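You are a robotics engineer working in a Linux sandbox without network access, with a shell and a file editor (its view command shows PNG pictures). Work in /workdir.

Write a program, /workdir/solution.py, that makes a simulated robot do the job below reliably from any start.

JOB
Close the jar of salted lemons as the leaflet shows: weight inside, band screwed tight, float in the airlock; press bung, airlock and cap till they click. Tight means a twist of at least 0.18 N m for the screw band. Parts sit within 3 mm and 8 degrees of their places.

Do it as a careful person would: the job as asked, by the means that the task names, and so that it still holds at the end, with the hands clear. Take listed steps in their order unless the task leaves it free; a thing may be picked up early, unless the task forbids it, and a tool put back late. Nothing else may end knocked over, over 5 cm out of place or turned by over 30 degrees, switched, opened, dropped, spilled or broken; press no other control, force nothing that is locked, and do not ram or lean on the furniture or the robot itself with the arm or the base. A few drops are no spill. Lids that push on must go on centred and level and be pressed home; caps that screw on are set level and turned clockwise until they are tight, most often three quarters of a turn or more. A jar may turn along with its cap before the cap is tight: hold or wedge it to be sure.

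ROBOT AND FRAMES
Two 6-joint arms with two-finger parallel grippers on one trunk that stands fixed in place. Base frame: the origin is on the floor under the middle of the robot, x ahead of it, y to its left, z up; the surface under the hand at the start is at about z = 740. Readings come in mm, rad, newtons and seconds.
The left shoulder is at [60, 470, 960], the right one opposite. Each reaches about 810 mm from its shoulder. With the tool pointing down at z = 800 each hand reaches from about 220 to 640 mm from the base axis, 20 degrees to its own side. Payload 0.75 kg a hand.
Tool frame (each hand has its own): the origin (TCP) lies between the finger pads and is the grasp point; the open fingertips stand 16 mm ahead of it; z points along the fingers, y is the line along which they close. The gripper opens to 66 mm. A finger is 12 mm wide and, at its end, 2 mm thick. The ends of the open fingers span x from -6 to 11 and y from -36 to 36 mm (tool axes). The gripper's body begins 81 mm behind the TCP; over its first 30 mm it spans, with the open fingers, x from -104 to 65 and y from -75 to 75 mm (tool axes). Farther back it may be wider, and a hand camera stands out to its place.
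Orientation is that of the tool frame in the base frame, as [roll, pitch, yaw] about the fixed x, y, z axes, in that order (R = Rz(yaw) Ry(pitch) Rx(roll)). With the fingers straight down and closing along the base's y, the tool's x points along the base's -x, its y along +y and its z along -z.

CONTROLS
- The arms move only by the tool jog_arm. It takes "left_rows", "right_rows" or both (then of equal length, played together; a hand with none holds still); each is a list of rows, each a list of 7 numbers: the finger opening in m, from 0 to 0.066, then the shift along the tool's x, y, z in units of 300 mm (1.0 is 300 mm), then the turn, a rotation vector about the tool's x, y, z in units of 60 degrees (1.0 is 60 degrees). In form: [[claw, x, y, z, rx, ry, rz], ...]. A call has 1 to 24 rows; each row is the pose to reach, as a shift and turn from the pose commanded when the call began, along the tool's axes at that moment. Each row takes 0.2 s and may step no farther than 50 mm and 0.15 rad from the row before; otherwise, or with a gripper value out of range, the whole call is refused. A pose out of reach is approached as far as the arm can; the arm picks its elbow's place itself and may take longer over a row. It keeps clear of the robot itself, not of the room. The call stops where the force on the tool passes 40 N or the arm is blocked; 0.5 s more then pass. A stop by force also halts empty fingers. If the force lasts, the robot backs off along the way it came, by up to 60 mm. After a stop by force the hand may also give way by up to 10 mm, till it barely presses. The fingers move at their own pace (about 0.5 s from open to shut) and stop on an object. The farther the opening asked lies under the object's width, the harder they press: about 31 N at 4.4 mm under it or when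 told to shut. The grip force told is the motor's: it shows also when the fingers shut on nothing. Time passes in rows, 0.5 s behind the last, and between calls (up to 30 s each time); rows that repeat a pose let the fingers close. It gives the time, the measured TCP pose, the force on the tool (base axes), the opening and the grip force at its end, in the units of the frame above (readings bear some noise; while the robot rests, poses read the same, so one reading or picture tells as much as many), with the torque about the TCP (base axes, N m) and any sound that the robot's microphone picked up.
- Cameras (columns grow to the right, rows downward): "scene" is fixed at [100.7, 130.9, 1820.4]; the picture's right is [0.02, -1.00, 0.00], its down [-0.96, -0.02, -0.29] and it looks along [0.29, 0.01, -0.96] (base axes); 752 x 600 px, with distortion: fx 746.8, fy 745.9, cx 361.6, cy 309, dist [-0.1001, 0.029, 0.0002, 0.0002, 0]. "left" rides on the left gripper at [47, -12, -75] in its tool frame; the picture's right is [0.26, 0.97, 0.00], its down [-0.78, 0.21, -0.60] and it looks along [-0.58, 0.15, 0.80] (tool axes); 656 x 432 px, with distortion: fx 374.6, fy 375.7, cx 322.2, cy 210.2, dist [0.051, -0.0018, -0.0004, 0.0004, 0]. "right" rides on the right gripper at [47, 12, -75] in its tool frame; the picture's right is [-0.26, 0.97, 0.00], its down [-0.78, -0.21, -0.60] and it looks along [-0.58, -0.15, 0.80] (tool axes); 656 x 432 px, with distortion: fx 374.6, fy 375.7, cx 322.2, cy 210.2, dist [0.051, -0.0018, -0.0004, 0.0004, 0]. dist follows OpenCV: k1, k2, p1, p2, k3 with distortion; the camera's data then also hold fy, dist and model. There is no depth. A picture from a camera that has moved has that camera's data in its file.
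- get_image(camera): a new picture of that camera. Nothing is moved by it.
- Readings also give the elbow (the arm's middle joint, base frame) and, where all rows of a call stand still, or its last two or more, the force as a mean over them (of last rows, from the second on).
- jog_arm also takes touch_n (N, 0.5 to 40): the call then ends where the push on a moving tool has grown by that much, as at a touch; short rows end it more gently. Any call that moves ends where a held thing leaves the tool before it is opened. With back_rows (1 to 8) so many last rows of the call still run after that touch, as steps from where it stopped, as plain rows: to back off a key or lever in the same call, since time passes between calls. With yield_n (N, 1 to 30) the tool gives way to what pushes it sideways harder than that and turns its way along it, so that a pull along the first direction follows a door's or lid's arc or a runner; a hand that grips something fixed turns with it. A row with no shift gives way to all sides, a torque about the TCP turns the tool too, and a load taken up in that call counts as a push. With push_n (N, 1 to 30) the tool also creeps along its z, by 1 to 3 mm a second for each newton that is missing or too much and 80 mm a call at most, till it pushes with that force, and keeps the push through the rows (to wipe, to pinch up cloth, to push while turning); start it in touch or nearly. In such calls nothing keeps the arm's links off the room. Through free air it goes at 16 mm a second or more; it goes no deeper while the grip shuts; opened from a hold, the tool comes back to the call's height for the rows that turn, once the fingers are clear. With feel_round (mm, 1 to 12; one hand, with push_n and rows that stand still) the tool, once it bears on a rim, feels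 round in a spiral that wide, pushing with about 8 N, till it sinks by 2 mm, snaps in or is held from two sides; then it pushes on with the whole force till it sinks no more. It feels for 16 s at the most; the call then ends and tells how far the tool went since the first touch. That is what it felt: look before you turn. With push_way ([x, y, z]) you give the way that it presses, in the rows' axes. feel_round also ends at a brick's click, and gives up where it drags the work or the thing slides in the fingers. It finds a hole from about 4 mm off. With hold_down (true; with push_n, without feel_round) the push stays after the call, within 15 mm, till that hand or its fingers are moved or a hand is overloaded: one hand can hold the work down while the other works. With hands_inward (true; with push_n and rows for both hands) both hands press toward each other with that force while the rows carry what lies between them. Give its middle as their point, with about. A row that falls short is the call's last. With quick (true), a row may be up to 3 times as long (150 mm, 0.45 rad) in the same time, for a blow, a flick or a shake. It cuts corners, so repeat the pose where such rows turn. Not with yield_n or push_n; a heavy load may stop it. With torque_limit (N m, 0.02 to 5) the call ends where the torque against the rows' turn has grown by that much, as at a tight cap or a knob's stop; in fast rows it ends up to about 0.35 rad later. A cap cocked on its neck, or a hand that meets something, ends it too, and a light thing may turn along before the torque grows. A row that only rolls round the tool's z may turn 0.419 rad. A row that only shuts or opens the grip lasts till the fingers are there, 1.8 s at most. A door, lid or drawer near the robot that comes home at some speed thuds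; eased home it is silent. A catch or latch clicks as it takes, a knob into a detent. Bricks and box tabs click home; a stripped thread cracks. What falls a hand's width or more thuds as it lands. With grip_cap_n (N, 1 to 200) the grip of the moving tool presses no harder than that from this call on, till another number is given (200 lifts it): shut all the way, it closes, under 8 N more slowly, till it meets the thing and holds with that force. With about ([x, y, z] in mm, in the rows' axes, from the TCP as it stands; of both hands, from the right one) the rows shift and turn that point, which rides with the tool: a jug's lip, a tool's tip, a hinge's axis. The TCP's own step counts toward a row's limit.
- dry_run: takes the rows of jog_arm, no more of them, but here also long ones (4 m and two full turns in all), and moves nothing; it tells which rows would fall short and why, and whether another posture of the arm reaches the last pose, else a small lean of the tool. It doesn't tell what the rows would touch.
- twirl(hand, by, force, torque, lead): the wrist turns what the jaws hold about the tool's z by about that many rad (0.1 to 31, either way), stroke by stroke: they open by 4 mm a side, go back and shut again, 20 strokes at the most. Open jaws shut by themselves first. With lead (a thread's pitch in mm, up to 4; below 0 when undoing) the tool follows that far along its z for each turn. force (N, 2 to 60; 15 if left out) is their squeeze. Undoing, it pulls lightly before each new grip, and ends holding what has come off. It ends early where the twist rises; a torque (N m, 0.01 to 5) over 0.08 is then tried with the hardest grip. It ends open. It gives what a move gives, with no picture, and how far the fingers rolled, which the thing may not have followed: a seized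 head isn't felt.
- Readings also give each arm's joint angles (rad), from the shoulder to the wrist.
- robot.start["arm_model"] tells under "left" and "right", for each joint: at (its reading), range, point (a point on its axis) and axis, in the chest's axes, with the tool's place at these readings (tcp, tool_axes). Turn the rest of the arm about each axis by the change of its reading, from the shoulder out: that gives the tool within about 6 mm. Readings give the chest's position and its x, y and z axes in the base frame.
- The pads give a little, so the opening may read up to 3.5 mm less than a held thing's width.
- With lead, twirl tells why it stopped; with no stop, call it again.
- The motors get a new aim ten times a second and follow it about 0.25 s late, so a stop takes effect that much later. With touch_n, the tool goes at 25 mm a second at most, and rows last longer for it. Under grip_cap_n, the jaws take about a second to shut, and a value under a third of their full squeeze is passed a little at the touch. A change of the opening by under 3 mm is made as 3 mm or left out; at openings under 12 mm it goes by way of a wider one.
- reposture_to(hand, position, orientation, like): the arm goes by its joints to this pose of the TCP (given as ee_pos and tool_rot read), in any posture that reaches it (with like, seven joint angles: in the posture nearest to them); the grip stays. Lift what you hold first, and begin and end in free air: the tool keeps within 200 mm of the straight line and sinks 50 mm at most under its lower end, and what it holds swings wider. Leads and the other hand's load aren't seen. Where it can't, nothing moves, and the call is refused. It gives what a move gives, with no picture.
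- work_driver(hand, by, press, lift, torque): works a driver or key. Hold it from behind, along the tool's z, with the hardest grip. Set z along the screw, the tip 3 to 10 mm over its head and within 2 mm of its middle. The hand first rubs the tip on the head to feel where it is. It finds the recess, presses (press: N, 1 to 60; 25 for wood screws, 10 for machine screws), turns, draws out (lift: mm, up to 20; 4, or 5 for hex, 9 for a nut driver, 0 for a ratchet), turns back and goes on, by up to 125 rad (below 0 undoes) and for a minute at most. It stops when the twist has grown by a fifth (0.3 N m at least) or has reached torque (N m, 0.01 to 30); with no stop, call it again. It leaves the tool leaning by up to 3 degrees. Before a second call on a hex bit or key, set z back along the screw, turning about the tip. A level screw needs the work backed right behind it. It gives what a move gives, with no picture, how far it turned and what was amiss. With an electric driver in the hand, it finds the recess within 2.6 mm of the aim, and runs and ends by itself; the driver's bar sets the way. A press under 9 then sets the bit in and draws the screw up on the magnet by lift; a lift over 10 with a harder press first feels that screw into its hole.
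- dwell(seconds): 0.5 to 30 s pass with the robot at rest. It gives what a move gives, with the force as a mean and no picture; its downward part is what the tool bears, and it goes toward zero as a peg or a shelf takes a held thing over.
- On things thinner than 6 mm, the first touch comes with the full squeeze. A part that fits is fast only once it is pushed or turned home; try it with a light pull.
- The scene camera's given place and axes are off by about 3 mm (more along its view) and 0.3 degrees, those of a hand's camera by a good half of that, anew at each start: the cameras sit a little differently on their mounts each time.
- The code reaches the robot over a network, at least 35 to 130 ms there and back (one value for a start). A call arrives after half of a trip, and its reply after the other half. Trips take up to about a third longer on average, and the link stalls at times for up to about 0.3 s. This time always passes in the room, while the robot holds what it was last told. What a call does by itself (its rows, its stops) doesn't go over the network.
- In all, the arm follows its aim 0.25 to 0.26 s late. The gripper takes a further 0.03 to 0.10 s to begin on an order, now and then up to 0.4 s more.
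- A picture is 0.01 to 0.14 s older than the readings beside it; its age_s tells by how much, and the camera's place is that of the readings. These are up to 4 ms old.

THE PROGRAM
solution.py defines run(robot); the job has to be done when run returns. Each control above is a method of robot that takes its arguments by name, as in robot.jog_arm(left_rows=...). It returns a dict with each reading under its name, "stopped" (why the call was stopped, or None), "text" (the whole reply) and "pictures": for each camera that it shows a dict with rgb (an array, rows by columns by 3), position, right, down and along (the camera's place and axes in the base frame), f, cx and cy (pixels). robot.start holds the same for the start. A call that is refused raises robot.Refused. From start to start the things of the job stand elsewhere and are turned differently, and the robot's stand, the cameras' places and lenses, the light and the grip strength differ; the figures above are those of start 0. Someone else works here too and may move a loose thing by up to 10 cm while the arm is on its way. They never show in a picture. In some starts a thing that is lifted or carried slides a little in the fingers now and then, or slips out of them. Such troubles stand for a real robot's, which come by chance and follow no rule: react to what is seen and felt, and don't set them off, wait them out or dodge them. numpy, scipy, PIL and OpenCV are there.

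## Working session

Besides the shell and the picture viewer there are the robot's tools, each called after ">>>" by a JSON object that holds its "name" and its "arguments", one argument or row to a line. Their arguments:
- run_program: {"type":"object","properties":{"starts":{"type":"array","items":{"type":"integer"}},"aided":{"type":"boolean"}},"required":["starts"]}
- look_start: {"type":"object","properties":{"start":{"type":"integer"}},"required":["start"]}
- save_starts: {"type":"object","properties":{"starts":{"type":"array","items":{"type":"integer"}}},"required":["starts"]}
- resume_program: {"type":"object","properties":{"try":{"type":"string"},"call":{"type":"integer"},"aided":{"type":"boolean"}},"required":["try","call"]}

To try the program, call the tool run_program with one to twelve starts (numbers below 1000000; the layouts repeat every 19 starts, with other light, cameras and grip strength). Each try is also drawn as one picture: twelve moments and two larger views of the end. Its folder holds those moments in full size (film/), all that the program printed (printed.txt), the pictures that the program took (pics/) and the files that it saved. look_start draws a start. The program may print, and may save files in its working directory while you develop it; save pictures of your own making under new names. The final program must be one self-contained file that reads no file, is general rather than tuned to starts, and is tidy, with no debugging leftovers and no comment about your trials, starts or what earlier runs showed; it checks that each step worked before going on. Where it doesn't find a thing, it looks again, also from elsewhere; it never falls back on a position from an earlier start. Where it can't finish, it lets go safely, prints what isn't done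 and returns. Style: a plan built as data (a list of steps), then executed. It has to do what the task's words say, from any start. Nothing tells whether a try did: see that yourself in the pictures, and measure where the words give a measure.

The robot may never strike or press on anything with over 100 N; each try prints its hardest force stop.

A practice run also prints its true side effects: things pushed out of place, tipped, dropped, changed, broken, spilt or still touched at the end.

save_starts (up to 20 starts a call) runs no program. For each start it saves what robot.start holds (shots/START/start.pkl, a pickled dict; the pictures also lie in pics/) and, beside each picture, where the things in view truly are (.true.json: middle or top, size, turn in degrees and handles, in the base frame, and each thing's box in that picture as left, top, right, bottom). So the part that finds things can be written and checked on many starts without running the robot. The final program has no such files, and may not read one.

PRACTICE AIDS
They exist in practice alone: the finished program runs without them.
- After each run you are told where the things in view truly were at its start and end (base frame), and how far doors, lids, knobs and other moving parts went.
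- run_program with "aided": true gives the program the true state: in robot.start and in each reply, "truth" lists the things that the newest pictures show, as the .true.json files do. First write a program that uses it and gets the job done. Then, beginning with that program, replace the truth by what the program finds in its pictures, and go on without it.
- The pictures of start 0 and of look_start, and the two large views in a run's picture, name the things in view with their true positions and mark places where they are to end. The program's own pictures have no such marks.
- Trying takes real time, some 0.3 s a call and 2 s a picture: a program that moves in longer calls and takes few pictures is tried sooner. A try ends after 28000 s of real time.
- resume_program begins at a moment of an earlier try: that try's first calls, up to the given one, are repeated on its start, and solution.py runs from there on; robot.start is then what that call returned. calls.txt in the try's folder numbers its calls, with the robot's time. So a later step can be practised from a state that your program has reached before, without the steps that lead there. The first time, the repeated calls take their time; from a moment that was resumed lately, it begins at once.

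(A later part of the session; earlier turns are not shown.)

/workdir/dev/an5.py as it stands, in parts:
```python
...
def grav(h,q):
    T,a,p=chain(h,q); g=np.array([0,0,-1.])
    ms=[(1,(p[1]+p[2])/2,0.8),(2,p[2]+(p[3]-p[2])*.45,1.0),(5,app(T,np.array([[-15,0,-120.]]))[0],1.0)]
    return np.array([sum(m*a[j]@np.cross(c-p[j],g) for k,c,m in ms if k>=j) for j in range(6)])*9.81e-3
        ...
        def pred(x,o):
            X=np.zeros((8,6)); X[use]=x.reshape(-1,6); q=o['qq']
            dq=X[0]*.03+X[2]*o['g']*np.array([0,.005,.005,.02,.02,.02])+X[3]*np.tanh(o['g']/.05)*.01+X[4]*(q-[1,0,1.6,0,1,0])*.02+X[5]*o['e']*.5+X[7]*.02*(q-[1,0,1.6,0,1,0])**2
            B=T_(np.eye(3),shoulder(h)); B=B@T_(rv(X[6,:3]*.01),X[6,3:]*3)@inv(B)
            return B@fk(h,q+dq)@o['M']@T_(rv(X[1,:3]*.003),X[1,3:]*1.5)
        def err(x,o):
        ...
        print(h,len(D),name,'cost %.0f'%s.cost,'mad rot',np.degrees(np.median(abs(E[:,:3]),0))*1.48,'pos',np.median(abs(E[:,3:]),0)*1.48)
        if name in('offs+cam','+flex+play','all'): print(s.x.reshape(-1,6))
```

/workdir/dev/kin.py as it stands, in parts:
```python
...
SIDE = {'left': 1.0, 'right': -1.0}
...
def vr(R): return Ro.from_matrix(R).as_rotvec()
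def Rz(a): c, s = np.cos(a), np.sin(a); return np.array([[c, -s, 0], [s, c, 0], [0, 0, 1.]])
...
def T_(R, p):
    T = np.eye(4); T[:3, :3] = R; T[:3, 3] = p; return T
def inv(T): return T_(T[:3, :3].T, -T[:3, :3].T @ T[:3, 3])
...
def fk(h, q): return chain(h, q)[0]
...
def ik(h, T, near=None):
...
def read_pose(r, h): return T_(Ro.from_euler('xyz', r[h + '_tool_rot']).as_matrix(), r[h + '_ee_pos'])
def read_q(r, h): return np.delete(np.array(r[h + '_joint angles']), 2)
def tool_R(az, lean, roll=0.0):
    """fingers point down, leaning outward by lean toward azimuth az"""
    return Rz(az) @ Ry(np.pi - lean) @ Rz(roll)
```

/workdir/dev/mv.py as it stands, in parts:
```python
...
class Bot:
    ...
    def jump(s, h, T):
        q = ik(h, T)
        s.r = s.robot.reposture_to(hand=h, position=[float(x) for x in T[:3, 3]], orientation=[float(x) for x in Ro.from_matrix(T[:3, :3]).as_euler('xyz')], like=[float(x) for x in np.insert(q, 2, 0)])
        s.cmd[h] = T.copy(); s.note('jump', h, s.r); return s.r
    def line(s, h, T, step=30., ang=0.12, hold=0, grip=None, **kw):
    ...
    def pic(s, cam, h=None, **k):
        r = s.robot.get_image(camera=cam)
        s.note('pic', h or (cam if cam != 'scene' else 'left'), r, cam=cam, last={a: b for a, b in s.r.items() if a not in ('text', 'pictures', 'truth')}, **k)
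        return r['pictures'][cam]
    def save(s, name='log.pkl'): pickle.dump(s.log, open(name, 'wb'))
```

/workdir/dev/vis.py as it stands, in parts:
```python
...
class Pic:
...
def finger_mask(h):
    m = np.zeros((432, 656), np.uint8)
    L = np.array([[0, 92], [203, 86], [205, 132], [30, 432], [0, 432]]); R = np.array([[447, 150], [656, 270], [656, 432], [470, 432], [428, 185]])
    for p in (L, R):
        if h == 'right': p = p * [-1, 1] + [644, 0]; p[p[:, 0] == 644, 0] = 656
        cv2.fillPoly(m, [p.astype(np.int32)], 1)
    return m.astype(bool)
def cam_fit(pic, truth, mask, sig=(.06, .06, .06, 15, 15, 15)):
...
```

```bash
cd /workdir; cat > dev/an6.py <<'EOF'
import sys; sys.path.insert(0,'/workdir/dev')
from vis import *
import pickle
np.set_printoptions(precision=2,suppress=True,linewidth=200)
exec(open('/workdir/dev/an5.py').read().split('mid=')[0].split("O=pickle")[1].split('\n',1)[1])
O=pickle.load(open(sys.argv[1]+'/cams.pkl','rb'))
for h in SIDE:
    D=[o for o in O if o['h']==h and o['sc']>0.48 and o['good']>180]
    for o in D:
        q=ik(h,o['T'],o['q']); Tt=o['D']@inv(o['C'])@o['T']; qt=ik(h,Tt,q)
        f=lambda v,p='%5.1f':' '.join(p%x for x in v)
        if qt is not None: print(h[0],f(q,'%5.2f'),'| g',f(grav(h,q)[1:5]),'| e',f(1000*(ik(h,o['cmd'],q)-q),'%3.0f'),'| dq',f(np.degrees(qt-q)))
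EOF
time python3 dev/an6.py runs/003_start16
```

```text
l  0.52 -0.39  2.47  0.41  0.47 -1.77 | g   2.8   4.2  -0.2   0.4 | e   1 -13   1   8  -6  -3 | dq   0.6  -0.2   2.5   0.2  -2.3  -0.9
l  0.51 -0.36  2.50  0.48  0.37 -1.84 | g   2.9   4.1  -0.2   0.4 | e  -4  -3 -14  16  -4 -18 | dq   0.5   0.0   2.4   2.2  -2.2  -3.0
l  0.63  0.27  1.52  0.05  1.25 -1.65 | g   7.5   4.2  -0.2   0.1 | e   3  -2 -22  -4   8  -0 | dq   0.1   0.9  -1.2  -1.7   2.0   1.3
l  0.66  0.34  1.40 -0.01  1.31 -1.50 | g   8.0   4.3  -0.1   0.1 | e  -1 -22   4   1 -10   2 | dq   0.2   0.0   0.3  -1.9   0.7   1.4
l  0.84 -0.41  2.31  0.23  0.82 -0.10 | g   2.9   4.5  -0.1   0.4 | e   6   1 -18  -2  -3   5 | dq   0.5  -0.1   1.0  -2.0   0.1   1.8
l  0.84  0.70  0.81  0.02  1.73 -0.78 | g   9.9   4.3  -0.1   0.0 | e   1  -7 -16  -2   5  -2 | dq  -0.0   3.3  -7.3  -2.0   6.6   1.3
l  0.87  0.69  0.82 -0.07  1.72 -0.78 | g   9.9   4.3  -0.1   0.0 | e   3 -10 -12  -2   2  -1 | dq  -0.2   3.9  -8.3  -1.9   7.2   0.7
l  1.13 -0.23  2.23 -0.15  0.70  0.84 | g   4.1   4.3   0.2   0.4 | e   4 -17  -0   0  -3   3 | dq  -0.2   0.0   0.7  -1.7   0.5   1.1
l  0.70 -0.09  1.96  0.01  1.10 -0.78 | g   5.1   4.3  -0.1   0.2 | e  -4  -2 -17   2   4  -6 | dq   0.9  -1.3   2.5  -2.8  -1.1   2.7
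l  0.72 -0.10  1.95  0.01  1.05 -0.75 | g   5.1   4.4  -0.1   0.3 | e   4  -4 -18  -3   2   5 | dq   0.9  -1.4   2.8  -2.8  -1.4   2.6
l  0.78 -0.21  2.24 -0.03  0.63 -0.73 | g   4.2   4.3  -0.1   0.5 | e   2 -18   2  -0  -8  -2 | dq   0.9  -0.7   2.6  -3.7  -1.9   3.3
l  0.83 -0.15  2.21 -0.03  0.56 -0.69 | g   4.6   4.2  -0.1   0.5 | e  -8  -3  -5  14  -5 -17 | dq   0.8  -0.4   2.3  -3.8  -1.7   3.3
l  0.86  0.17  1.78 -0.06  0.99 -0.46 | g   6.9   4.3  -0.0   0.3 | e  -5 -30   2   4  -5  -2 | dq   0.8  -0.9   2.4  -3.1  -1.4   2.8
l  0.88  0.14  1.75 -0.10  1.04 -0.35 | g   6.8   4.3   0.0   0.3 | e   2 -16   3  -5  -3   6 | dq   0.9  -0.8   1.8  -3.0  -0.3   3.0
l  1.18  0.01  2.00 -0.08  0.75  1.37 | g   5.7   4.2   0.2   0.3 | e   3 -23   1   1  -3   3 | dq   0.1  -0.1   0.8  -2.1   0.5   1.6
l  1.21  0.06  1.98 -0.12  0.69  1.47 | g   6.0   4.1   0.2   0.3 | e  -5   1 -21  11  -4 -12 | dq   0.1  -0.0   0.6  -2.1   0.7   1.6
l  0.79  0.52  1.20 -0.00  1.42 -0.93 | g   9.0   4.3  -0.1   0.1 | e  -3 -35  -1   4   1  -8 | dq   0.2   0.4  -0.5  -2.0   1.5   1.7
l  0.80  0.43  1.35 -0.08  1.32 -0.94 | g   8.5   4.3  -0.1   0.1 | e  -1 -29  -1  -5  -6  -1 | dq   0.7  -1.3   2.7  -2.6  -1.2   2.4
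l  1.19  0.44  1.27 -0.19  1.06  2.34 | g   8.7   4.4   0.2   0.2 | e   2 -18 -10  -3  -7   3 | dq  -1.8   0.4  -1.1   1.3   1.8  -1.0
l  1.19  0.38  1.40 -0.20  0.93  2.32 | g   8.4   4.4   0.2   0.2 | e   2 -33   2  -6  -6   3 | dq  -1.6  -0.3   0.2   1.1   0.8  -0.9
l  0.66 -0.48  2.31  0.16  0.94 -0.81 | g   2.5   4.5  -0.2   0.4 | e   1 -15   1  -1  -4   3 | dq   0.4  -0.7   2.3  -2.0  -1.0   1.3
l  0.52 -0.49  2.24  0.29  1.06 -0.98 | g   2.5   4.5  -0.3   0.3 | e   3   1 -18   5  -4   4 | dq   0.4  -1.2   2.7  -1.7  -1.2   0.7
l  0.97  0.59  0.99  0.07  1.50  1.00 | g   9.5   4.4   0.1   0.1 | e  -5 -10 -10   4   1  -5 | dq   0.2   2.6  -4.5  -1.8   4.5   2.0
l  0.58  0.24  1.63 -0.01  1.27 -1.06 | g   7.2   4.2  -0.1   0.1 | e  -3 -28  -1  -3  -2  -7 | dq   0.7  -1.2   2.3  -2.5  -1.2   2.2
l  1.16 -0.20  2.17 -0.48  0.73 -0.38 | g   4.4   4.4   0.1   0.4 | e   4 -21   4  -9 -10   6 | dq  -1.6   0.0  -2.9   2.7   4.6  -3.9
l  1.14 -0.17  2.12 -0.52  0.81 -0.31 | g   4.6   4.4   0.2   0.3 | e  -6   2 -19  -1  -0  -3 | dq  -1.2   0.4  -1.0   0.3   1.7  -1.1
l  0.61 -0.04  2.09 -0.21  0.61 -1.57 | g   5.3   4.1  -0.0   0.4 | e  -4  -3 -15   4  -7  -9 | dq   0.7  -0.6   2.5  -4.1  -1.9   4.0
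l  0.66 -0.01  2.02 -0.21  0.72 -1.45 | g   5.5   4.2  -0.0   0.3 | e   4  -4 -13  -7  -1   6 | dq   0.7  -0.6   1.1  -3.2   0.3   3.0
l  0.73 -0.16  2.14 -0.02  0.93 -0.72 | g   4.5   4.2  -0.1   0.3 | e   1 -17  -1   5   5   6 | dq   0.7  -0.7   2.4  -2.9  -1.7   2.5
l  0.85 -0.11  2.15 -0.13  0.87 -0.59 | g   4.7   4.1  -0.0   0.3 | e   2 -25   6  -5  -9   0 | dq   0.8  -0.4   2.0  -3.3  -1.1   3.1
r  0.87  0.15  1.67 -0.10  1.06 -1.29 | g   6.8   4.4  -0.1   0.2 | e   1  -6 -13  -4  -3   2 | dq   1.2   2.8  -4.6  -3.5   3.4  -3.5
r  0.86  0.17  1.67 -0.12  0.95 -1.26 | g   7.0   4.4  -0.1   0.3 | e   3 -26  -3  -6  -4   4 | dq   1.2   2.9  -4.7  -3.3   3.4  -3.8
r  1.10  0.28  1.63 -0.13  0.66  2.22 | g   7.7   4.4   0.2   0.3 | e   4  -4 -15  -8  -4  11 | dq   1.6   0.9  -1.3  -4.5  -0.1  -3.1
r  1.01  0.26  1.76  0.11  0.54  1.97 | g   7.4   4.2   0.1   0.4 | e  -7 -26 -19  14   7 -13 | dq   2.1   2.4  -3.7  -6.1   2.2  -0.8
r  1.20  0.01  1.83 -0.14  1.12  0.14 | g   5.9   4.4   0.1   0.3 | e   2 -28   5  -4  -8   3 | dq   0.8   2.5  -4.3  -3.2   2.4  -3.8
r  1.21  0.10  1.77 -0.18  1.22  0.20 | g   6.4   4.3   0.1   0.2 | e  -7  -6 -13   4   2  -0 | dq   1.2   2.3  -3.9  -3.7   2.3  -3.3
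r  1.17  0.33  1.39 -0.05  1.27  0.86 | g   8.1   4.4   0.1   0.2 | e  -0 -32   0   0   3   7 | dq   1.3   2.6  -4.2  -4.2   1.9  -2.7
r  1.21  0.33  1.37 -0.10  1.33  0.79 | g   8.0   4.4   0.2   0.2 | e   6 -29  -5  -7   1   2 | dq   1.0   2.9  -4.8  -3.8   2.4  -3.2
r  1.10  0.38  1.41 -0.01  1.41  0.45 | g   8.2   4.3   0.1   0.1 | e   4  -3 -18   0   5   4 | dq   2.0   4.2  -6.7  -4.7   4.3  -1.7
r  1.05  0.42  1.38  0.09  1.45  0.42 | g   8.4   4.2  -0.0   0.1 | e  -2  -3 -13   6   2  -3 | dq   2.1   2.5  -3.9  -4.8   2.1  -1.5
r  0.87  0.25  1.55  0.00  1.41 -0.36 | g   7.3   4.2  -0.1   0.1 | e   1 -27  -1  -6  -1  -3 | dq   1.6   3.0  -4.8  -4.1   3.4  -2.5
r  0.86  0.20  1.56 -0.03  1.39 -0.38 | g   7.1   4.3  -0.0   0.1 | e  -3 -19 -19  -0   6   5 | dq   1.4   3.2  -4.9  -4.1   3.3  -2.8
r  0.68 -0.07  2.04  0.01  1.17 -0.54 | g   4.9   4.1  -0.1   0.1 | e  -2 -22   2   3  -2  -1 | dq   2.5   1.8  -2.9  -4.9   2.3  -1.4
r  0.57 -0.16  2.14  0.11  1.07 -0.68 | g   4.4   4.1  -0.2   0.2 | e  -4 -15  -5   4   3  -4 | dq   2.8   1.6  -3.1  -5.3   2.8  -0.7
r  0.74 -0.27  2.18 -0.00  1.17 -0.49 | g   3.7   4.2  -0.1   0.2 | e   2 -18  -1  -3   7   1 | dq   2.5   2.1  -3.3  -4.6   2.6  -1.5
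r  0.65 -0.22  2.05 -0.02  1.38 -0.54 | g   4.0   4.2  -0.1   0.1 | e  -4   1 -18  -2   5   2 | dq   2.5   2.4  -3.8  -4.8   3.2  -1.5
r  0.57  0.31  1.54 -0.01  1.41 -1.31 | g   7.5   4.1  -0.1  -0.0 | e  -1 -31 -12  -5   2  -6 | dq   4.5  -2.0   2.7  -7.2  -1.9   1.7
r  0.56  0.24  1.67 -0.02  1.22 -1.26 | g   7.2   4.1  -0.1   0.1 | e   5 -30   5   2  -7   0 | dq   4.4  -1.7   2.2  -7.7  -1.6   1.7
r  0.84  0.24  1.58  0.06  1.23 -0.67 | g   7.4   4.3  -0.1   0.2 | e  -0 -28 -15   5  -1   6 | dq   1.3   3.3  -5.2  -3.9   3.7  -2.9
r  0.91  0.22  1.54 -0.03  1.28 -0.56 | g   7.3   4.4  -0.1   0.2 | e   3  -5 -15  -2  -0   5 | dq   0.9   3.7  -5.5  -3.4   3.5  -3.7
r  0.85 -0.05  2.03  0.03  1.11 -0.39 | g   5.1   4.1  -0.1   0.2 | e  -3 -22  -0   3  -2   6 | dq   2.1   2.2  -4.2  -4.3   3.7  -1.9
r  0.75 -0.08  2.08  0.11  1.08 -0.53 | g   4.9   4.1  -0.1   0.2 | e   0 -11 -10   8  -2  -1 | dq   2.5   1.8  -3.7  -4.8   3.6  -1.1
r  1.03  0.42  1.48  0.21  0.63  1.89 | g   8.6   4.5   0.0   0.4 | e   2  -5 -18   0  -3   5 | dq   1.6   0.9  -1.3  -4.5  -0.1  -2.6
r  0.99  0.39  1.53  0.27  0.56  1.84 | g   8.5   4.4   0.0   0.4 | e   6 -12  -5  -6 -15   6 | dq   1.8   1.0  -1.4  -5.0  -0.0  -2.1
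r  0.83  0.43  1.49  0.45  0.69  1.78 | g   8.6   4.4  -0.1   0.3 | e   5 -25   3  -1  -7   2 | dq   2.1   1.7  -2.7  -6.3   1.1  -0.5
r  1.06  0.40  1.47  0.20  1.02  0.74 | g   8.4   4.4  -0.0   0.3 | e   0 -34 -11  -1  -3 -10 | dq   1.2   2.8  -4.6  -3.9   2.8  -2.3
r  1.06  0.50  1.30  0.09  1.15  0.75 | g   9.0   4.4   0.0   0.2 | e   2 -10 -12  -1  -0   3 | dq   1.5   2.4  -4.0  -4.2   2.1  -2.3
r  0.86  0.02  1.83 -0.06  0.94 -0.70 | g   6.0   4.5  -0.1   0.4 | e  -3 -27   2  -2  -5  -8 | dq   0.7   3.7  -5.3  -2.6   3.3  -4.4
r  0.98  0.39  1.27  0.09  1.31  0.56 | g   8.5   4.5   0.0   0.3 | e   3  -4 -20   1   5   4 | dq   1.3   4.9  -7.7  -4.2   4.7  -2.4
r  1.02  0.37  1.33  0.02  1.24  0.67 | g   8.4   4.5   0.1   0.3 | e   2 -25 -24  -3   8  -1 | dq   1.9   3.9  -5.7  -4.9   3.0  -2.1
r  1.19  0.80  0.72  0.02  1.70  0.90 | g  10.3   4.3   0.1   0.0 | e   0  -7 -17   0   4   0 | dq   2.4   1.3  -1.7  -5.7  -0.2  -1.3
r  1.21  0.78  0.83 -0.04  1.58  0.82 | g  10.3   4.3   0.1   0.1 | e  -2 -17  -0   4  -3  -7 | dq   2.6   1.4  -1.4  -6.0  -0.3  -1.0
real	0m0.364s
user	0m0.477s
sys	0m0.075s
```

```bash
cd /workdir; python3 - <<'EOF'
s=open('dev/an5.py').read()
s=s.replace("return B@fk(h,q+dq)@o['M']@T_(rv(X[1,:3]*.003),X[1,3:]*1.5)","return B@fk(h,q+dq)@T_(rv(X[1,:3]*.05),X[1,3:]*8)@o['M']").replace("in('offs+cam','+flex+play','all')","in('offs+cam','+flex','+base','+play')")
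open('dev/an5.py','w').write(s)
EOF
time python3 dev/an5.py runs/003_start16
```

```text
left 36 offs cost 149 mad rot [1.09 0.92 0.97] pos [2.41 2.28 1.57]
left 36 offs+cam cost 129 mad rot [0.92 0.86 0.87] pos [2.61 2.2  0.84]
[[ 0.09 -0.34  0.35 -1.07  0.64  0.22]
 [-0.02  0.06 -0.39 -0.09  0.11  0.38]]
left 36 +flex cost 108 mad rot [1.01 0.96 0.84] pos [2.16 2.17 0.97]
[[ 0.07 -0.12 -0.43 -1.04  0.68  0.21]
 [-0.02  0.03 -0.37 -0.07  0.1   0.35]
 [-0.   -0.09  0.85  0.31  0.47  0.3 ]]
left 36 +play cost 126 mad rot [0.99 0.87 0.87] pos [2.39 2.07 0.88]
[[ 0.09 -0.29  0.27 -1.06  0.48  0.22]
 [-0.02  0.06 -0.39 -0.08  0.1   0.38]
 [ 0.   -0.09  0.09 -0.02  0.63  0.15]]
left 36 +flex+play cost 107 mad rot [0.96 0.95 0.84] pos [2.24 2.26 0.93]
left 36 +gain cost 108 mad rot [1.11 1.   0.88] pos [2.26 1.91 0.96]
left 36 +err cost 122 mad rot [0.96 0.91 0.78] pos [2.5  1.85 1.02]
left 36 +base cost 94 mad rot [0.94 0.81 0.78] pos [2.01 1.37 1.04]
[[ 0.32 -0.63  0.33 -1.    0.89  0.28]
 [ 0.    0.   -0.5   0.04 -0.02 -0.02]
 [ 0.64 -0.43 -0.1   1.54  0.   -1.88]]
left 36 +harm cost 105 mad rot [1.04 1.01 0.79] pos [2.26 1.87 0.98]
left 36 all cost 86 mad rot [0.92 0.82 0.71] pos [1.68 1.64 0.92]
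right 37 offs cost 294 mad rot [1.75 0.86 0.63] pos [3.29 2.29 3.2 ]
right 37 offs+cam cost 160 mad rot [1.36 0.86 0.58] pos [1.12 1.68 2.89]
[[ 1.16  0.46 -0.69 -2.98  0.19 -0.27]
 [-0.09  0.08 -0.47 -0.33  0.31  0.15]]
right 37 +flex cost 140 mad rot [1.14 0.86 0.49] pos [1.33 1.43 2.69]
[[ 1.11  1.36 -0.57 -2.92  0.3  -0.28]
 [-0.1   0.01 -0.5  -0.11  0.24 -0.38]
 [ 0.   -0.3  -0.66 -0.84 -0.65  0.02]]
right 37 +play cost 156 mad rot [1.38 0.88 0.69] pos [1.04 1.57 2.86]
[[ 1.16  0.44 -0.63 -2.98  0.12 -0.27]
 [-0.09  0.11 -0.48 -0.31  0.32  0.08]
 [ 0.    0.14 -0.18 -0.13  0.11  0.23]]
right 37 +flex+play cost 137 mad rot [1.07 0.86 0.49] pos [1.51 1.42 2.6 ]
right 37 +gain cost 137 mad rot [1.11 0.95 0.57] pos [1.26 1.34 2.72]
right 37 +err cost 154 mad rot [1.32 0.83 0.59] pos [1.32 1.62 2.81]
right 37 +base cost 120 mad rot [0.82 0.8  0.42] pos [1.08 1.21 1.82]
[[ 0.86  0.09 -0.16 -2.98 -0.17 -0.3 ]
 [-0.08  0.02 -0.55 -0.17  0.16  0.36]
 [-1.02  1.54  0.22  0.24  1.84  3.43]]
right 37 +harm cost 132 mad rot [0.99 0.97 0.48] pos [1.01 1.13 2.52]
right 37 all cost 101 mad rot [0.55 0.76 0.31] pos [1.17 1.09 1.65]
real	0m31.739s
user	0m35.070s
sys	0m0.052s
```

```bash
cd /workdir; cat > dev/an7.py <<'EOF'
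import sys; sys.path.insert(0,'/workdir/dev')
from vis import *
import pickle
O=pickle.load(open(sys.argv[1]+'/cams.pkl','rb'))
for h in SIDE:
    D=[o for o in O if o['h']==h and o['sc']>0.48 and o['good']>180]
    for o in sorted(D,key=lambda o:o['q'][5]):
        q=o['q']; T=o['T']; Tt=o['D']@inv(o['C'])@o['T']
        f=lambda v,p='%5.1f':' '.join(p%x for x in v)
        R1=Rz(-SIDE[h]*q[0])
        print(h[0],f(q,'%5.2f'),'|',f(T[:3,3],'%4.0f'),'| arm rot',f(R1.T@np.degrees(vr((Tt@inv(T))[:3,:3]))),'| tcp',f(R1.T@(Tt[:3,3]-T[:3,3])),'|',f(o['x'][3:]))
EOF
time python3 dev/an7.py runs/003_start16
```

```text
l  0.51 -0.36  2.49  0.48  0.37 -1.84 |  328  280  948 | arm rot   0.6  -0.0  -0.7 | tcp  -7.2  -1.8 -10.7 |  13.6   5.9  -0.9
l  0.52 -0.39  2.47  0.41  0.47 -1.76 |  317  282  952 | arm rot   0.9   0.0  -0.5 | tcp  -7.5  -0.7 -11.2 |  12.9   8.4  -0.8
l  0.63  0.27  1.52  0.04  1.25 -1.65 |  418  198  970 | arm rot   1.6   1.8   0.8 | tcp  -1.4   5.1  -1.3 |   2.1  10.4   2.0
l  0.61 -0.04  2.09 -0.21  0.61 -1.57 |  408  254  949 | arm rot   1.5  -0.5   0.5 | tcp  -6.5   1.7  -6.5 |   7.6   7.4  -1.2
l  0.66  0.34  1.40 -0.01  1.31 -1.50 |  432  182  974 | arm rot   1.7   1.0   1.0 | tcp  -3.8   4.9  -1.9 |   1.5  11.6   1.7
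l  0.66 -0.01  2.01 -0.21  0.73 -1.45 |  400  239  953 | arm rot   1.7   0.3   0.7 | tcp  -5.8   2.8  -1.4 |   5.0   8.4   2.6
l  0.58  0.24  1.63 -0.01  1.27 -1.06 |  410  244  949 | arm rot   2.3  -0.2   0.8 | tcp  -7.0   3.3  -2.5 |  -2.5  11.7   1.9
l  0.52 -0.48  2.24  0.29  1.06 -0.98 |  273  292 1017 | arm rot   1.5   0.5   0.3 | tcp  -9.1   3.7 -11.5 |   0.4  18.3   2.3
l  0.80  0.43  1.35 -0.08  1.32 -0.94 |  407  134  946 | arm rot   2.4  -0.1   1.0 | tcp  -7.2   3.2  -2.2 |  -3.4  11.8   2.4
l  0.79  0.52  1.20 -0.00  1.42 -0.93 |  409  115  948 | arm rot   2.0   1.3   1.2 | tcp  -3.0   5.4  -0.4 |  -6.2  11.3   2.5
l  0.66 -0.48  2.30  0.15  0.94 -0.81 |  266  280  994 | arm rot   1.5   0.7   0.4 | tcp  -7.8   4.1 -10.5 |  -1.5  17.3   1.8
l  0.84  0.70  0.81  0.02  1.73 -0.78 |  405   82  971 | arm rot   2.1   2.6   1.5 | tcp  -0.6   6.9   7.9 |  -9.5   8.4   8.4
l  0.87  0.69  0.82 -0.07  1.72 -0.78 |  406   83  972 | arm rot   1.9   2.7   1.6 | tcp   0.5   7.4   8.2 | -10.1   8.3   8.0
l  0.70 -0.09  1.96  0.01  1.10 -0.78 |  331  241  980 | arm rot   2.2   0.1   0.8 | tcp  -9.1   2.9  -5.6 |  -2.7  13.9   2.6
l  0.72 -0.10  1.94  0.01  1.06 -0.74 |  333  227  987 | arm rot   2.1  -0.0   0.7 | tcp  -9.4   2.7  -6.6 |  -2.1  14.1   2.8
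l  0.78 -0.21  2.24 -0.03  0.63 -0.73 |  316  219  958 | arm rot   1.7  -0.1   0.3 | tcp  -8.1   1.7  -9.0 |   2.0  13.0   3.0
l  0.73 -0.16  2.14 -0.02  0.94 -0.72 |  310  252  951 | arm rot   2.1  -0.1   0.4 | tcp  -7.2   4.1  -8.0 |  -3.5  14.0   0.4
l  0.83 -0.14  2.21 -0.03  0.56 -0.69 |  319  193  950 | arm rot   1.6   0.1   0.2 | tcp  -7.3   1.4  -8.7 |   2.1  12.5   2.8
l  0.85 -0.11  2.15 -0.13  0.87 -0.59 |  300  226  938 | arm rot   2.1   0.1   0.6 | tcp  -6.8   3.6  -6.3 |  -3.8  12.7   0.9
l  0.86  0.18  1.77 -0.07  0.99 -0.46 |  348  150  939 | arm rot   2.3  -0.1   0.7 | tcp  -7.5   2.9  -5.2 |  -5.9  10.7   2.1
l  1.16 -0.20  2.17 -0.48  0.73 -0.38 |  263  159  983 | arm rot  -0.1   2.5   1.2 | tcp  -3.1   9.5  10.2 | -10.5   6.5   7.6
l  0.88  0.14  1.75 -0.10  1.04 -0.35 |  348  152  959 | arm rot   2.2   0.3   1.0 | tcp  -7.1   2.4  -3.1 |  -7.0   9.5   3.0
l  1.14 -0.16  2.12 -0.52  0.81 -0.31 |  280  165  986 | arm rot   0.4   1.3   1.2 | tcp  -2.1   9.2   1.8 |  -9.4   9.5   1.8
l  0.84 -0.41  2.31  0.23  0.82 -0.10 |  236  223  984 | arm rot   1.2   1.4   0.4 | tcp  -6.2   2.4  -7.5 |  -9.3  10.9   1.0
l  1.13 -0.23  2.23 -0.15  0.70  0.84 |  225  162  963 | arm rot   1.1   1.1   0.5 | tcp  -5.2   5.0  -4.6 | -11.5   0.3  -2.2
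l  0.97  0.59  0.99  0.07  1.49  1.00 |  348   26  971 | arm rot   1.8   2.6   1.6 | tcp   0.6   4.8  -0.4 | -10.2  -6.5  -3.3
l  1.18  0.01  2.00 -0.08  0.75  1.37 |  227   98  945 | arm rot   1.3   1.1   0.5 | tcp  -5.8   4.2  -4.4 |  -9.3  -5.7  -4.2
l  1.21  0.06  1.98 -0.11  0.69  1.47 |  225   78  939 | arm rot   1.3   1.2   0.5 | tcp  -5.3   4.1  -4.1 |  -8.3  -6.3  -4.2
l  1.19  0.38  1.40 -0.20  0.93  2.32 |  295  -23  976 | arm rot  -0.7   0.9   1.1 | tcp  -4.9  12.2  -0.4 |   3.1 -10.9  -6.9
l  1.19  0.44  1.27 -0.19  1.06  2.34 |  298  -30  984 | arm rot  -0.9   1.3   1.4 | tcp  -3.0  14.1  -0.2 |   4.8 -10.5  -7.4
r  0.57  0.31  1.54 -0.01  1.41 -1.31 |  410 -247  949 | arm rot  -7.0  -1.7   5.0 | tcp  -4.7   7.9   3.1 |  -4.4  10.0  -1.0
r  0.87  0.15  1.67 -0.10  1.06 -1.29 |  363 -142  982 | arm rot  -4.4   2.0   5.0 | tcp  11.6  -1.8   3.4 |   1.1   6.4  -2.4
r  0.86  0.17  1.67 -0.12  0.95 -1.26 |  379 -127  979 | arm rot  -4.6   2.0   5.1 | tcp  12.5  -0.1   2.6 |  -0.1   4.5  -5.1
r  0.56  0.25  1.66 -0.02  1.22 -1.26 |  415 -252  937 | arm rot  -7.1  -1.5   5.4 | tcp  -3.3   7.2   3.4 |  -5.1   7.9  -0.2
r  0.86  0.02  1.83 -0.06  0.95 -0.70 |  342 -157  989 | arm rot  -4.0   2.0   5.2 | tcp  16.0  -2.8   1.6 |   1.4  -0.6 -10.6
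r  0.57 -0.16  2.14  0.11  1.08 -0.69 |  305 -289  948 | arm rot  -4.9   1.2   5.7 | tcp   5.8  -0.9   5.1 |  -0.1   2.3   0.2
r  0.84  0.24  1.58  0.06  1.23 -0.67 |  346 -136  967 | arm rot  -4.1   1.7   5.2 | tcp  11.5  -2.8   0.9 |   3.4   1.7  -5.8
r  0.91  0.23  1.54 -0.03  1.28 -0.56 |  334 -127  983 | arm rot  -3.7   1.8   5.0 | tcp  13.9  -4.7   1.3 |   5.6  -1.7  -7.0
r  0.65 -0.22  2.05 -0.02  1.38 -0.54 |  276 -309  989 | arm rot  -4.6   1.7   5.0 | tcp   9.3  -4.2   8.8 |   8.4  -1.9   3.2
r  0.68 -0.07  2.04  0.01  1.17 -0.54 |  303 -271  947 | arm rot  -4.5   1.2   5.7 | tcp   7.8  -1.7   4.5 |   3.2  -1.1  -0.6
r  0.74 -0.08  2.08  0.11  1.08 -0.53 |  283 -237  942 | arm rot  -4.4   1.5   5.7 | tcp   6.5  -0.5   6.6 |  -0.5  -0.8   0.9
r  0.74 -0.26  2.18 -0.00  1.17 -0.49 |  262 -286  965 | arm rot  -4.4   1.4   5.4 | tcp   8.8  -2.5   7.0 |   3.8  -3.7   0.4
r  0.85 -0.05  2.03  0.03  1.12 -0.39 |  274 -219  946 | arm rot  -4.1   1.7   5.6 | tcp   9.5  -1.5   7.8 |   1.3  -5.5   0.3
r  0.86  0.20  1.55 -0.04  1.39 -0.38 |  334 -161  986 | arm rot  -4.0   1.7   4.7 | tcp  12.2  -3.6   2.9 |   6.2  -4.7  -4.6
r  0.87  0.25  1.55  0.00  1.41 -0.36 |  324 -157  968 | arm rot  -3.9   1.6   4.9 | tcp  11.0  -2.6   3.2 |   5.3  -4.6  -3.0
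r  1.20  0.01  1.83 -0.14  1.12  0.14 |  224 -119  983 | arm rot  -3.8   1.2   5.0 | tcp  14.2  -4.6   7.0 |  -1.8 -16.6  -6.7
r  1.21  0.10  1.77 -0.18  1.22  0.20 |  229 -120  967 | arm rot  -3.8   1.2   5.0 | tcp  13.4  -3.7   6.8 |  -1.1 -17.8  -4.5
r  1.05  0.42  1.37  0.09  1.45  0.41 |  269  -72  946 | arm rot  -4.5   0.6   4.6 | tcp   9.4   0.0  -1.6 |  -2.7 -12.5  -5.0
r  1.10  0.38  1.40 -0.02  1.41  0.45 |  268  -71  952 | arm rot  -4.6   1.8   4.4 | tcp  15.0   0.3   1.3 |  -5.5 -15.9  -5.0
r  0.97  0.39  1.27  0.09  1.31  0.56 |  328  -45  990 | arm rot  -4.6   1.6   4.2 | tcp  15.5  -1.9  -2.1 |  -8.1 -11.3 -10.7
r  1.02  0.37  1.32  0.02  1.24  0.67 |  322  -41  985 | arm rot  -5.3   1.2   4.4 | tcp  14.1   0.6  -2.7 | -11.7 -11.1  -9.1
r  1.06  0.41  1.46  0.20  1.02  0.74 |  281   -8  934 | arm rot  -4.2   0.6   5.0 | tcp   9.9   0.5  -2.2 | -11.6  -6.3  -6.5
r  1.06  0.50  1.30  0.09  1.15  0.75 |  301   -3  932 | arm rot  -4.6   0.3   4.8 | tcp   9.3   0.8  -1.5 | -11.5  -9.5  -5.3
r  1.21  0.33  1.37 -0.10  1.33  0.79 |  246  -34  987 | arm rot  -4.1   0.9   4.3 | tcp  13.1  -4.2   3.6 | -11.3 -18.4  -5.7
r  1.22  0.78  0.82 -0.04  1.59  0.82 |  256   36  921 | arm rot  -6.0  -0.4   3.8 | tcp   6.1   4.0  -4.1 |  -8.0 -13.6  -2.5
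r  1.17  0.33  1.39 -0.04  1.27  0.86 |  257  -30  983 | arm rot  -4.6   0.6   4.4 | tcp  12.1  -2.7   1.6 | -13.0 -16.1  -5.6
r  1.19  0.80  0.72  0.02  1.70  0.90 |  259   32  943 | arm rot  -5.5  -0.6   3.4 | tcp   5.6   3.5  -3.8 |  -7.5 -13.0  -2.3
r  0.83  0.43  1.49  0.45  0.69  1.78 |  402  -13  945 | arm rot  -6.0  -0.3   5.0 | tcp   5.0   9.0  -5.2 | -10.1   1.6  -3.9
r  0.99  0.39  1.53  0.27  0.56  1.84 |  352   26  954 | arm rot  -5.9  -0.8   5.1 | tcp   4.8   9.0  -1.7 | -12.4   5.5   0.1
r  1.03  0.42  1.47  0.21  0.63  1.88 |  336   38  954 | arm rot  -5.8  -0.8   5.1 | tcp   4.7   7.0  -1.3 | -14.1   3.8   0.0
r  1.00  0.26  1.76  0.11  0.54  1.97 |  327  -29  938 | arm rot  -5.9   0.8   5.5 | tcp  10.9   8.3  -2.0 | -16.0   6.6  -0.0
r  1.10  0.28  1.63 -0.12  0.67  2.22 |  313   -3  963 | arm rot  -5.9  -0.2   5.7 | tcp   7.1   5.8   2.3 | -20.0   5.5   3.4
real	0m0.353s
user	0m0.483s
sys	0m0.040s
```

```bash
cd /workdir; cat > solution.py <<'EOF'
import sys; sys.path.insert(0, '/workdir/dev')
from mv import *
def run(robot):
    b = Bot(robot)
    park = {h: T_(tool_R(-SIDE[h]*0.1, 0.3), [380, 400*SIDE[h], 1020]) for h in SIDE}
    for h in SIDE: b.jump(h, park[h])
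    for h, q0 in (('right', np.array([0.74,-0.08,2.08,0.11,1.08,-0.53])), ('left', np.array([0.86,0.17,1.78,-0.06,0.99,-0.46]))):
        T0 = fk(h, q0)
        b.jump(h, T0); b.pic(h, name='jump'); b.pic(h, name='jump2'); b.r = robot.dwell(seconds=2); b.pic(h, name='dwell')
        for j in range(6):
            for sg in (1, -1):
                q = q0.copy(); q[j] += sg * (0.07 if j < 3 else 0.2)
                b.line(h, fk(h, q), step=15, ang=.06); b.line(h, T0, step=10, ang=.04, hold=2); b.pic(h, name='j%d%+d' % (j, sg))
        for k in range(-4, 5):
            q = q0.copy(); q[0] += k * 0.04
            b.line(h, fk(h, q), step=15, ang=.06, hold=2); b.pic(h, name='sweep0 %d' % k)
        for k in range(-4, 5):
            q = q0.copy(); q[5] += k * 0.15
            b.line(h, fk(h, q), step=15, ang=.1, hold=2); b.pic(h, name='sweep5 %d' % k)
        b.jump(h, park[h])
    b.save()
EOF
cat > dev/an8.py <<'EOF'
import sys; sys.path.insert(0,'/workdir/dev')
from vis import *; from sheet import sheet
import pickle
L=pickle.load(open(sys.argv[1]+'/log.pkl','rb'))
for e in L:
    if e['kind']!='pic' or e['cam']=='scene': continue
    h=e['cam']; pic=Pic(e['r']['pictures'][h])
    f=cam_fit(pic,e['r']['truth'],finger_mask(h))
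    if f is None: continue
    D,sc,info,its,x=f; q=read_q(e['last'],h); 
    M=inv(read_pose(e['last'],h))@pic.pose
    T=read_pose(e['last'],h); Tt=D@inv(M); R1=Rz(-SIDE[h]*q[0]); q=ik(h,T,q)
    f=lambda v,p='%5.1f':' '.join(p%x for x in v)
    print(h[0],'%-9s'%e['name'],'%.2f'%sc,'e',f(1000*(ik(h,e['cmd'],q)-q),'%3.0f'),'| rot',f(R1.T@np.degrees(vr((Tt@inv(T))[:3,:3]))),'| tcp',f(R1.T@(Tt[:3,3]-T[:3,3])),'| dq',f(np.degrees(ik(h,Tt,q)-q)))
EOF
```

```text
(no output)
```

>>> {"name": "run_program", "arguments": {
  "starts": [16],
  "aided": true
}}

```text
start 16: the program ran to its end; ended at 148 s after 158 calls; force stops 0; side effects: none; picture: runs/005_start16/film.png
truly, at the start (base frame, mm): lemon jar middle [410.0, 60.0, 807.0], turned -90.0 degrees; brown weight middle [285.0, 270.0, 751.0], turned 34.0 degrees; white jar lid middle [393.0, -53.0, 750.0], turned 171.0 degrees; orange float middle [330.0, 69.0, 756.0], turned -176.0 degrees; screw band middle [383.0, -136.0, 749.0], turned 176.0 degrees; red bung middle [473.0, 142.0, 750.0], turned -12.0 degrees; airlock cup middle [388.0, 189.0, 756.0], turned -9.0 degrees; green airlock cap middle [342.0, -254.0, 746.0], turned 48.0 degrees; airlock drainer middle [430.0, 280.0, 754.0], turned -90.0 degrees; leaflet middle [610.0, -5.0, 873.0], turned -90.0 degrees; salt mill middle [640.0, 370.0, 830.0], turned -90.0 degrees; pot of basil middle [595.0, -500.0, 865.0], turned -70.0 degrees
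truly, at the end (base frame, mm): lemon jar middle [410.0, 60.0, 807.0], turned -90.0 degrees; brown weight middle [285.0, 270.0, 751.0], turned 34.0 degrees; white jar lid middle [393.0, -53.0, 750.0], turned 171.0 degrees; orange float middle [330.0, 69.0, 756.0], turned -176.0 degrees; screw band middle [383.0, -136.0, 749.0], turned 176.0 degrees; red bung middle [473.0, 142.0, 750.0], turned -12.0 degrees; airlock cup middle [388.0, 189.0, 756.0], turned -9.0 degrees; green airlock cap middle [342.0, -254.0, 746.0], turned 48.0 degrees; airlock drainer middle [430.0, 280.0, 754.0], turned -90.0 degrees; pot of basil middle [595.0, -500.0, 865.0], turned -70.0 degrees; salt mill middle [640.0, 370.0, 830.0], turned -90.0 degrees
truly, parts that move: green pizza box lid flap turns from 90 (shut) to 0 (open) degrees: 0 at the start, 0 to 0 on the way, 0 at the end
```

```bash
cd /workdir; python3 dev/an8.py $(ls -d runs/* | tail -1)
```

```text
r jump      0.60 e   0  -3  -0   6  -2 -10 | rot  -4.4   1.4   5.7 | tcp   6.6  -0.6   6.6 | dq   2.4   1.7  -3.5  -4.8   3.4  -1.2
r jump2     0.59 e   0  -3  -0   6  -2 -10 | rot  -4.3   1.4   5.8 | tcp   6.6  -0.5   5.8 | dq   2.4   1.7  -3.4  -4.8   3.2  -1.2
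r dwell     0.59 e  -0  -4  -2   6  -1  -9 | rot  -4.4   1.5   5.8 | tcp   6.4  -0.6   6.5 | dq   2.4   1.7  -3.6  -4.8   3.5  -1.2
r j0+1      0.59 e   1 -11  -7  -1  -3   6 | rot  -4.1   1.4   5.8 | tcp   7.1  -1.5   4.9 | dq   2.2   1.9  -3.5  -4.6   3.2  -1.6
r j0-1      0.59 e   7 -11  -6  -2  -3   7 | rot  -4.2   1.5   5.8 | tcp   7.2  -1.2   5.4 | dq   2.3   1.9  -3.6  -4.6   3.3  -1.4
r j1+1      0.57 e   4 -23  -6  -0  -3   5 | rot  -4.1   1.3   5.9 | tcp   6.6  -1.0   4.4 | dq   2.3   1.8  -3.2  -4.6   2.9  -1.4
r j1-1      0.58 e  -0  -4  -6   1   0  -4 | rot  -4.3   1.4   5.8 | tcp   6.9  -0.8   5.5 | dq   2.4   1.9  -3.5  -4.7   3.3  -1.3
r j2+1      0.58 e   2  -6 -12  -1  -2  -1 | rot  -4.3   1.2   5.8 | tcp   6.4  -0.8   4.4 | dq   2.4   1.7  -3.2  -4.8   2.8  -1.2
r j2-1      0.60 e   2  -8   2   1  -1  -4 | rot  -4.3   1.5   5.8 | tcp   6.9  -0.6   6.2 | dq   2.4   1.8  -3.6  -4.7   3.5  -1.2
r j3+1      0.56 e   1  -7  -1  -1  -2   1 | rot  -4.3   1.5   5.8 | tcp   6.5  -0.8   6.3 | dq   2.4   1.8  -3.6  -4.8   3.5  -1.2
r j3-1      0.58 e  -0  -8  -6   1   3   1 | rot  -4.2   1.6   5.8 | tcp   7.0  -0.8   6.3 | dq   2.3   1.9  -3.7  -4.7   3.6  -1.3
r j4+1      0.58 e   2  -9  -6  -1  -5   1 | rot  -4.2   1.4   5.8 | tcp   6.8  -1.1   5.0 | dq   2.3   1.8  -3.4  -4.7   3.1  -1.3
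r j4-1      0.59 e   4  -8 -10  -0   8   1 | rot  -4.2   1.5   5.8 | tcp   6.7  -0.7   5.5 | dq   2.4   1.8  -3.5  -4.7   3.3  -1.3
r j5+1      0.58 e   1  -8 -10   0   0   0 | rot  -4.2   1.4   5.8 | tcp   6.8  -1.1   4.9 | dq   2.3   1.8  -3.4  -4.6   3.1  -1.4
r j5-1      0.58 e   0  -9  -8   2  -0   5 | rot  -4.2   1.5   5.9 | tcp   7.1  -1.0   5.9 | dq   2.3   1.9  -3.7  -4.6   3.5  -1.4
r sweep0 -4 0.53 e  -7  -9  -7   3   2  -5 | rot  -4.7   1.2   5.9 | tcp   5.9  -0.0   3.5 | dq   2.8   1.7  -2.9  -5.2   2.6  -0.8
r sweep0 -3 0.55 e   5  -9  -8  -2   4   2 | rot  -4.5   1.4   5.9 | tcp   6.0  -0.8   4.6 | dq   2.5   1.7  -3.2  -5.0   3.0  -1.1
r sweep0 -2 0.58 e   2  -9  -7   2   1  -4 | rot  -4.4   1.2   5.9 | tcp   6.4  -0.5   3.3 | dq   2.5   1.8  -3.0  -4.9   2.5  -1.1
r sweep0 -1 0.56 e   5  -9  -8   0   3   2 | rot  -4.4   1.2   5.9 | tcp   6.4  -0.5   3.3 | dq   2.5   1.8  -3.0  -4.8   2.6  -1.2
r sweep0 0  0.59 e   5 -10  -8   1   3   1 | rot  -4.2   1.5   5.8 | tcp   7.1  -0.9   5.1 | dq   2.3   1.9  -3.5  -4.6   3.2  -1.4
r sweep0 1  0.58 e   5 -10  -9  -2   4   3 | rot  -4.2   1.7   5.8 | tcp   7.0  -0.4   7.8 | dq   2.4   1.9  -4.0  -4.6   4.1  -1.2
r sweep0 2  0.55 e   3  -9 -10  -3   5   6 | rot  -4.1   1.5   5.7 | tcp   6.7  -0.5   7.0 | dq   2.3   1.8  -3.7  -4.6   3.7  -1.2
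r sweep0 3  0.52 e   4  -9 -11  -0   8   2 | rot  -3.9   1.5   5.8 | tcp   7.4  -0.7   7.4 | dq   2.2   1.8  -3.9  -4.4   3.8  -1.5
r sweep0 4  0.50 e  10  -9 -11  -0   5   9 | rot  -3.8   1.4   5.8 | tcp   7.4  -1.4   6.5 | dq   2.0   1.8  -3.7  -4.2   3.5  -1.8
r sweep5 -4 0.27 e   3 -10  -9   2  -2  -3 | rot  -3.8  -0.3   6.0 | tcp   1.0  -3.4  -0.4 | dq   1.6   0.2  -0.4  -4.1   0.1  -2.6
r sweep5 -3 0.47 e   3 -10  -7   1   0   5 | rot  -4.2   1.6   5.9 | tcp   5.8  -1.8   6.6 | dq   2.2   1.7  -3.5  -4.7   3.6  -1.5
r sweep5 -2 0.55 e   4  -9  -8  -0   1   5 | rot  -4.3   1.8   5.8 | tcp   6.2  -1.7   8.1 | dq   2.2   1.7  -3.9  -4.7   4.1  -1.4
r sweep5 -1 0.57 e   2  -9  -8   2   1   4 | rot  -4.3   1.7   5.8 | tcp   6.1  -1.0   7.3 | dq   2.4   1.7  -3.7  -4.8   3.9  -1.3
r sweep5 0  0.57 e   2  -9  -9   2   1   2 | rot  -4.2   1.5   5.8 | tcp   6.9  -1.1   5.2 | dq   2.3   1.9  -3.5  -4.6   3.3  -1.4
r sweep5 1  0.57 e   2 -10  -7   3  -2   4 | rot  -4.3   1.0   5.8 | tcp   6.6  -0.5   2.9 | dq   2.5   1.7  -2.8  -4.7   2.3  -1.2
r sweep5 2  0.55 e   2 -10  -7   2  -1   6 | rot  -4.4   1.0   5.8 | tcp   7.3  -0.4   2.2 | dq   2.5   1.9  -2.9  -4.8   2.1  -1.1
r sweep5 3  0.55 e   3  -9  -7   1   1   8 | rot  -5.1   0.6   5.7 | tcp   6.4   1.7   1.9 | dq   3.3   1.6  -2.5  -5.6   1.7   0.1
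r sweep5 4  0.49 e   3 -10  -7   0   4   9 | rot  -4.3   0.8   5.7 | tcp   7.8  -0.4   1.7 | dq   2.5   1.9  -2.8  -4.8   1.9  -1.0
l jump      0.58 e   3  -3 -17  -5  -4   6 | rot   2.2   0.1   0.6 | tcp  -7.3   3.2  -5.0 | dq   0.7  -0.8   2.2  -2.9  -1.1   2.6
l jump2     0.58 e   3  -3 -17  -5  -4   6 | rot   2.2   0.2   0.6 | tcp  -7.1   3.5  -5.1 | dq   0.6  -0.7   2.1  -2.9  -1.1   2.5
l dwell     0.58 e   3  -4 -15  -6  -4   6 | rot   2.2   0.1   0.6 | tcp  -7.2   3.4  -5.2 | dq   0.7  -0.7   2.2  -2.9  -1.2   2.6
l j0+1      0.58 e   1 -11  -9  -3  -1   7 | rot   2.2   0.2   0.6 | tcp  -6.8   3.4  -4.5 | dq   0.7  -0.7   2.0  -2.9  -1.0   2.5
l j0-1      0.60 e   0 -12  -7   4  -3  -6 | rot   2.3  -0.1   0.6 | tcp  -7.4   3.3  -5.1 | dq   0.8  -0.8   2.4  -3.1  -1.4   2.8
l j1+1      0.59 e   1 -27  -8  -4  -0   8 | rot   2.2   0.1   0.6 | tcp  -6.8   3.7  -4.7 | dq   0.6  -0.7   2.0  -2.9  -1.1   2.5
l j1-1      0.58 e   1  -5  -9  -1   3  -0 | rot   2.3  -0.1   0.6 | tcp  -7.5   2.8  -5.6 | dq   0.8  -0.9   2.5  -3.1  -1.5   2.8
l j2+1      0.57 e   0  -6 -15   0  -2   1 | rot   2.2   0.1   0.6 | tcp  -7.1   3.4  -4.5 | dq   0.7  -0.7   2.1  -2.9  -1.0   2.6
l j2-1      0.59 e   1 -11   2  -0  -4   3 | rot   2.3   0.0   0.6 | tcp  -7.4   3.1  -4.7 | dq   0.8  -0.8   2.2  -3.1  -1.2   2.7
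l j3+1      0.59 e   1 -10  -3  -8  -2   1 | rot   2.2   0.0   0.6 | tcp  -7.5   3.3  -4.9 | dq   0.7  -0.8   2.3  -3.0  -1.2   2.7
l j3-1      0.59 e   0 -11  -3   5  -2   0 | rot   2.2   0.1   0.6 | tcp  -7.2   3.3  -4.8 | dq   0.7  -0.8   2.1  -2.9  -1.1   2.6
l j4+1      0.59 e   1 -11  -5  -0  -2   6 | rot   2.2  -0.1   0.6 | tcp  -7.3   3.5  -5.4 | dq   0.7  -0.8   2.4  -3.0  -1.5   2.6
l j4-1      0.58 e  -3 -10  -9   1   6  -5 | rot   2.2  -0.1   0.6 | tcp  -7.3   3.2  -5.6 | dq   0.7  -0.8   2.4  -3.1  -1.5   2.8
l j5+1      0.58 e  -2 -10  -8   3   1   0 | rot   2.2   0.0   0.6 | tcp  -7.3   2.9  -5.0 | dq   0.8  -0.8   2.3  -3.0  -1.3   2.8
l j5-1      0.57 e  -2  -9  -9   2  -2   3 | rot   2.2   0.1   0.7 | tcp  -6.8   2.9  -4.6 | dq   0.8  -0.7   2.0  -3.0  -1.0   2.8
l sweep0 -4 0.22 e  -3  -9  -9   2  -3   2 | rot  -0.0  -2.1  -0.7 | tcp  -7.9  11.4 -13.2 | dq  -1.8  -1.4   5.0   0.4  -5.8  -2.5
l sweep0 -3 0.33 e   1  -9  -9   3  -2  -6 | rot   2.2  -0.5   0.5 | tcp  -7.2   3.1  -6.1 | dq   0.7  -1.0   2.8  -3.1  -2.2   2.7
l sweep0 -2 0.46 e   2  -9  -9   3  -2  -6 | rot   2.5  -0.5   0.7 | tcp  -8.2   2.0  -4.9 | dq   1.0  -1.2   2.9  -3.4  -1.9   3.3
l sweep0 -1 0.55 e  -1 -10  -7   3  -3  -5 | rot   2.2   0.0   0.7 | tcp  -7.3   3.4  -4.7 | dq   0.7  -0.8   2.3  -3.0  -1.2   2.7
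l sweep0 0  0.58 e  -2 -11  -6   6  -4  -8 | rot   2.2   0.1   0.7 | tcp  -7.1   3.3  -4.8 | dq   0.7  -0.7   2.1  -3.0  -1.1   2.7
l sweep0 1  0.60 e  -1 -13  -5   4  -5  -4 | rot   2.0   0.7   0.8 | tcp  -6.1   3.7  -2.9 | dq   0.6  -0.4   1.2  -2.7   0.1   2.4
l sweep0 2  0.63 e  -1 -11  -8   5  -1  -4 | rot   2.1   0.6   0.7 | tcp  -6.2   3.8  -3.5 | dq   0.6  -0.4   1.3  -2.7  -0.1   2.4
l sweep0 3  0.60 e   7 -13  -5  -0  -3   3 | rot   2.1   0.7   0.8 | tcp  -6.2   3.8  -3.9 | dq   0.6  -0.3   1.3  -2.7  -0.1   2.5
l sweep0 4  0.60 e   5 -13  -5  -1  -3   3 | rot   2.3   0.4   0.7 | tcp  -6.8   3.3  -5.3 | dq   0.8  -0.5   1.8  -3.1  -0.7   2.8
l sweep5 -4 0.59 e  -1 -13 -12  -2   2   1 | rot   1.9   1.1   0.8 | tcp  -4.9   4.1  -1.3 | dq   0.4  -0.1   0.4  -2.5   1.0   2.2
l sweep5 -3 0.58 e  -1 -12 -12  -0   4   4 | rot   2.4   0.1   0.6 | tcp  -7.2   3.0  -4.5 | dq   0.8  -0.8   2.2  -3.2  -1.1   2.9
l sweep5 -2 0.56 e  -1 -13 -11  -2   2   9 | rot   2.1   0.7   0.8 | tcp  -5.7   3.3  -2.3 | dq   0.6  -0.3   0.9  -2.7   0.3   2.5
l sweep5 -1 0.60 e  -1 -11 -13   3   4  -3 | rot   2.2   0.0   0.6 | tcp  -7.2   3.1  -4.8 | dq   0.7  -0.8   2.2  -3.0  -1.2   2.8
l sweep5 0  0.58 e  -2 -11 -12   4   1  -3 | rot   2.3  -0.0   0.6 | tcp  -7.1   3.4  -5.4 | dq   0.7  -0.8   2.3  -3.1  -1.4   2.7
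l sweep5 1  0.55 e  -1 -12 -11  -2   1   6 | rot   2.3   0.0   0.6 | tcp  -7.2   3.2  -5.1 | dq   0.7  -0.8   2.2  -3.0  -1.2   2.7
l sweep5 2  0.42 e  -1 -11 -11  -1  -3   4 | rot   2.4   0.1   0.7 | tcp  -7.5   2.0  -4.3 | dq   1.0  -0.8   2.1  -3.3  -0.9   3.2
l sweep5 3  0.30 e  -1 -12  -9  -1  -5   5 | rot   1.9   3.3   0.6 | tcp   1.7   3.7   2.6 | dq   0.4   2.0  -3.7  -2.1   5.1   1.5
l sweep5 4  0.28 e  -1 -12  -9   1  -3   2 | rot   1.5   2.9   0.5 | tcp   0.9   4.8   2.4 | dq   0.1   1.7  -3.1  -1.6   4.5   0.9
```

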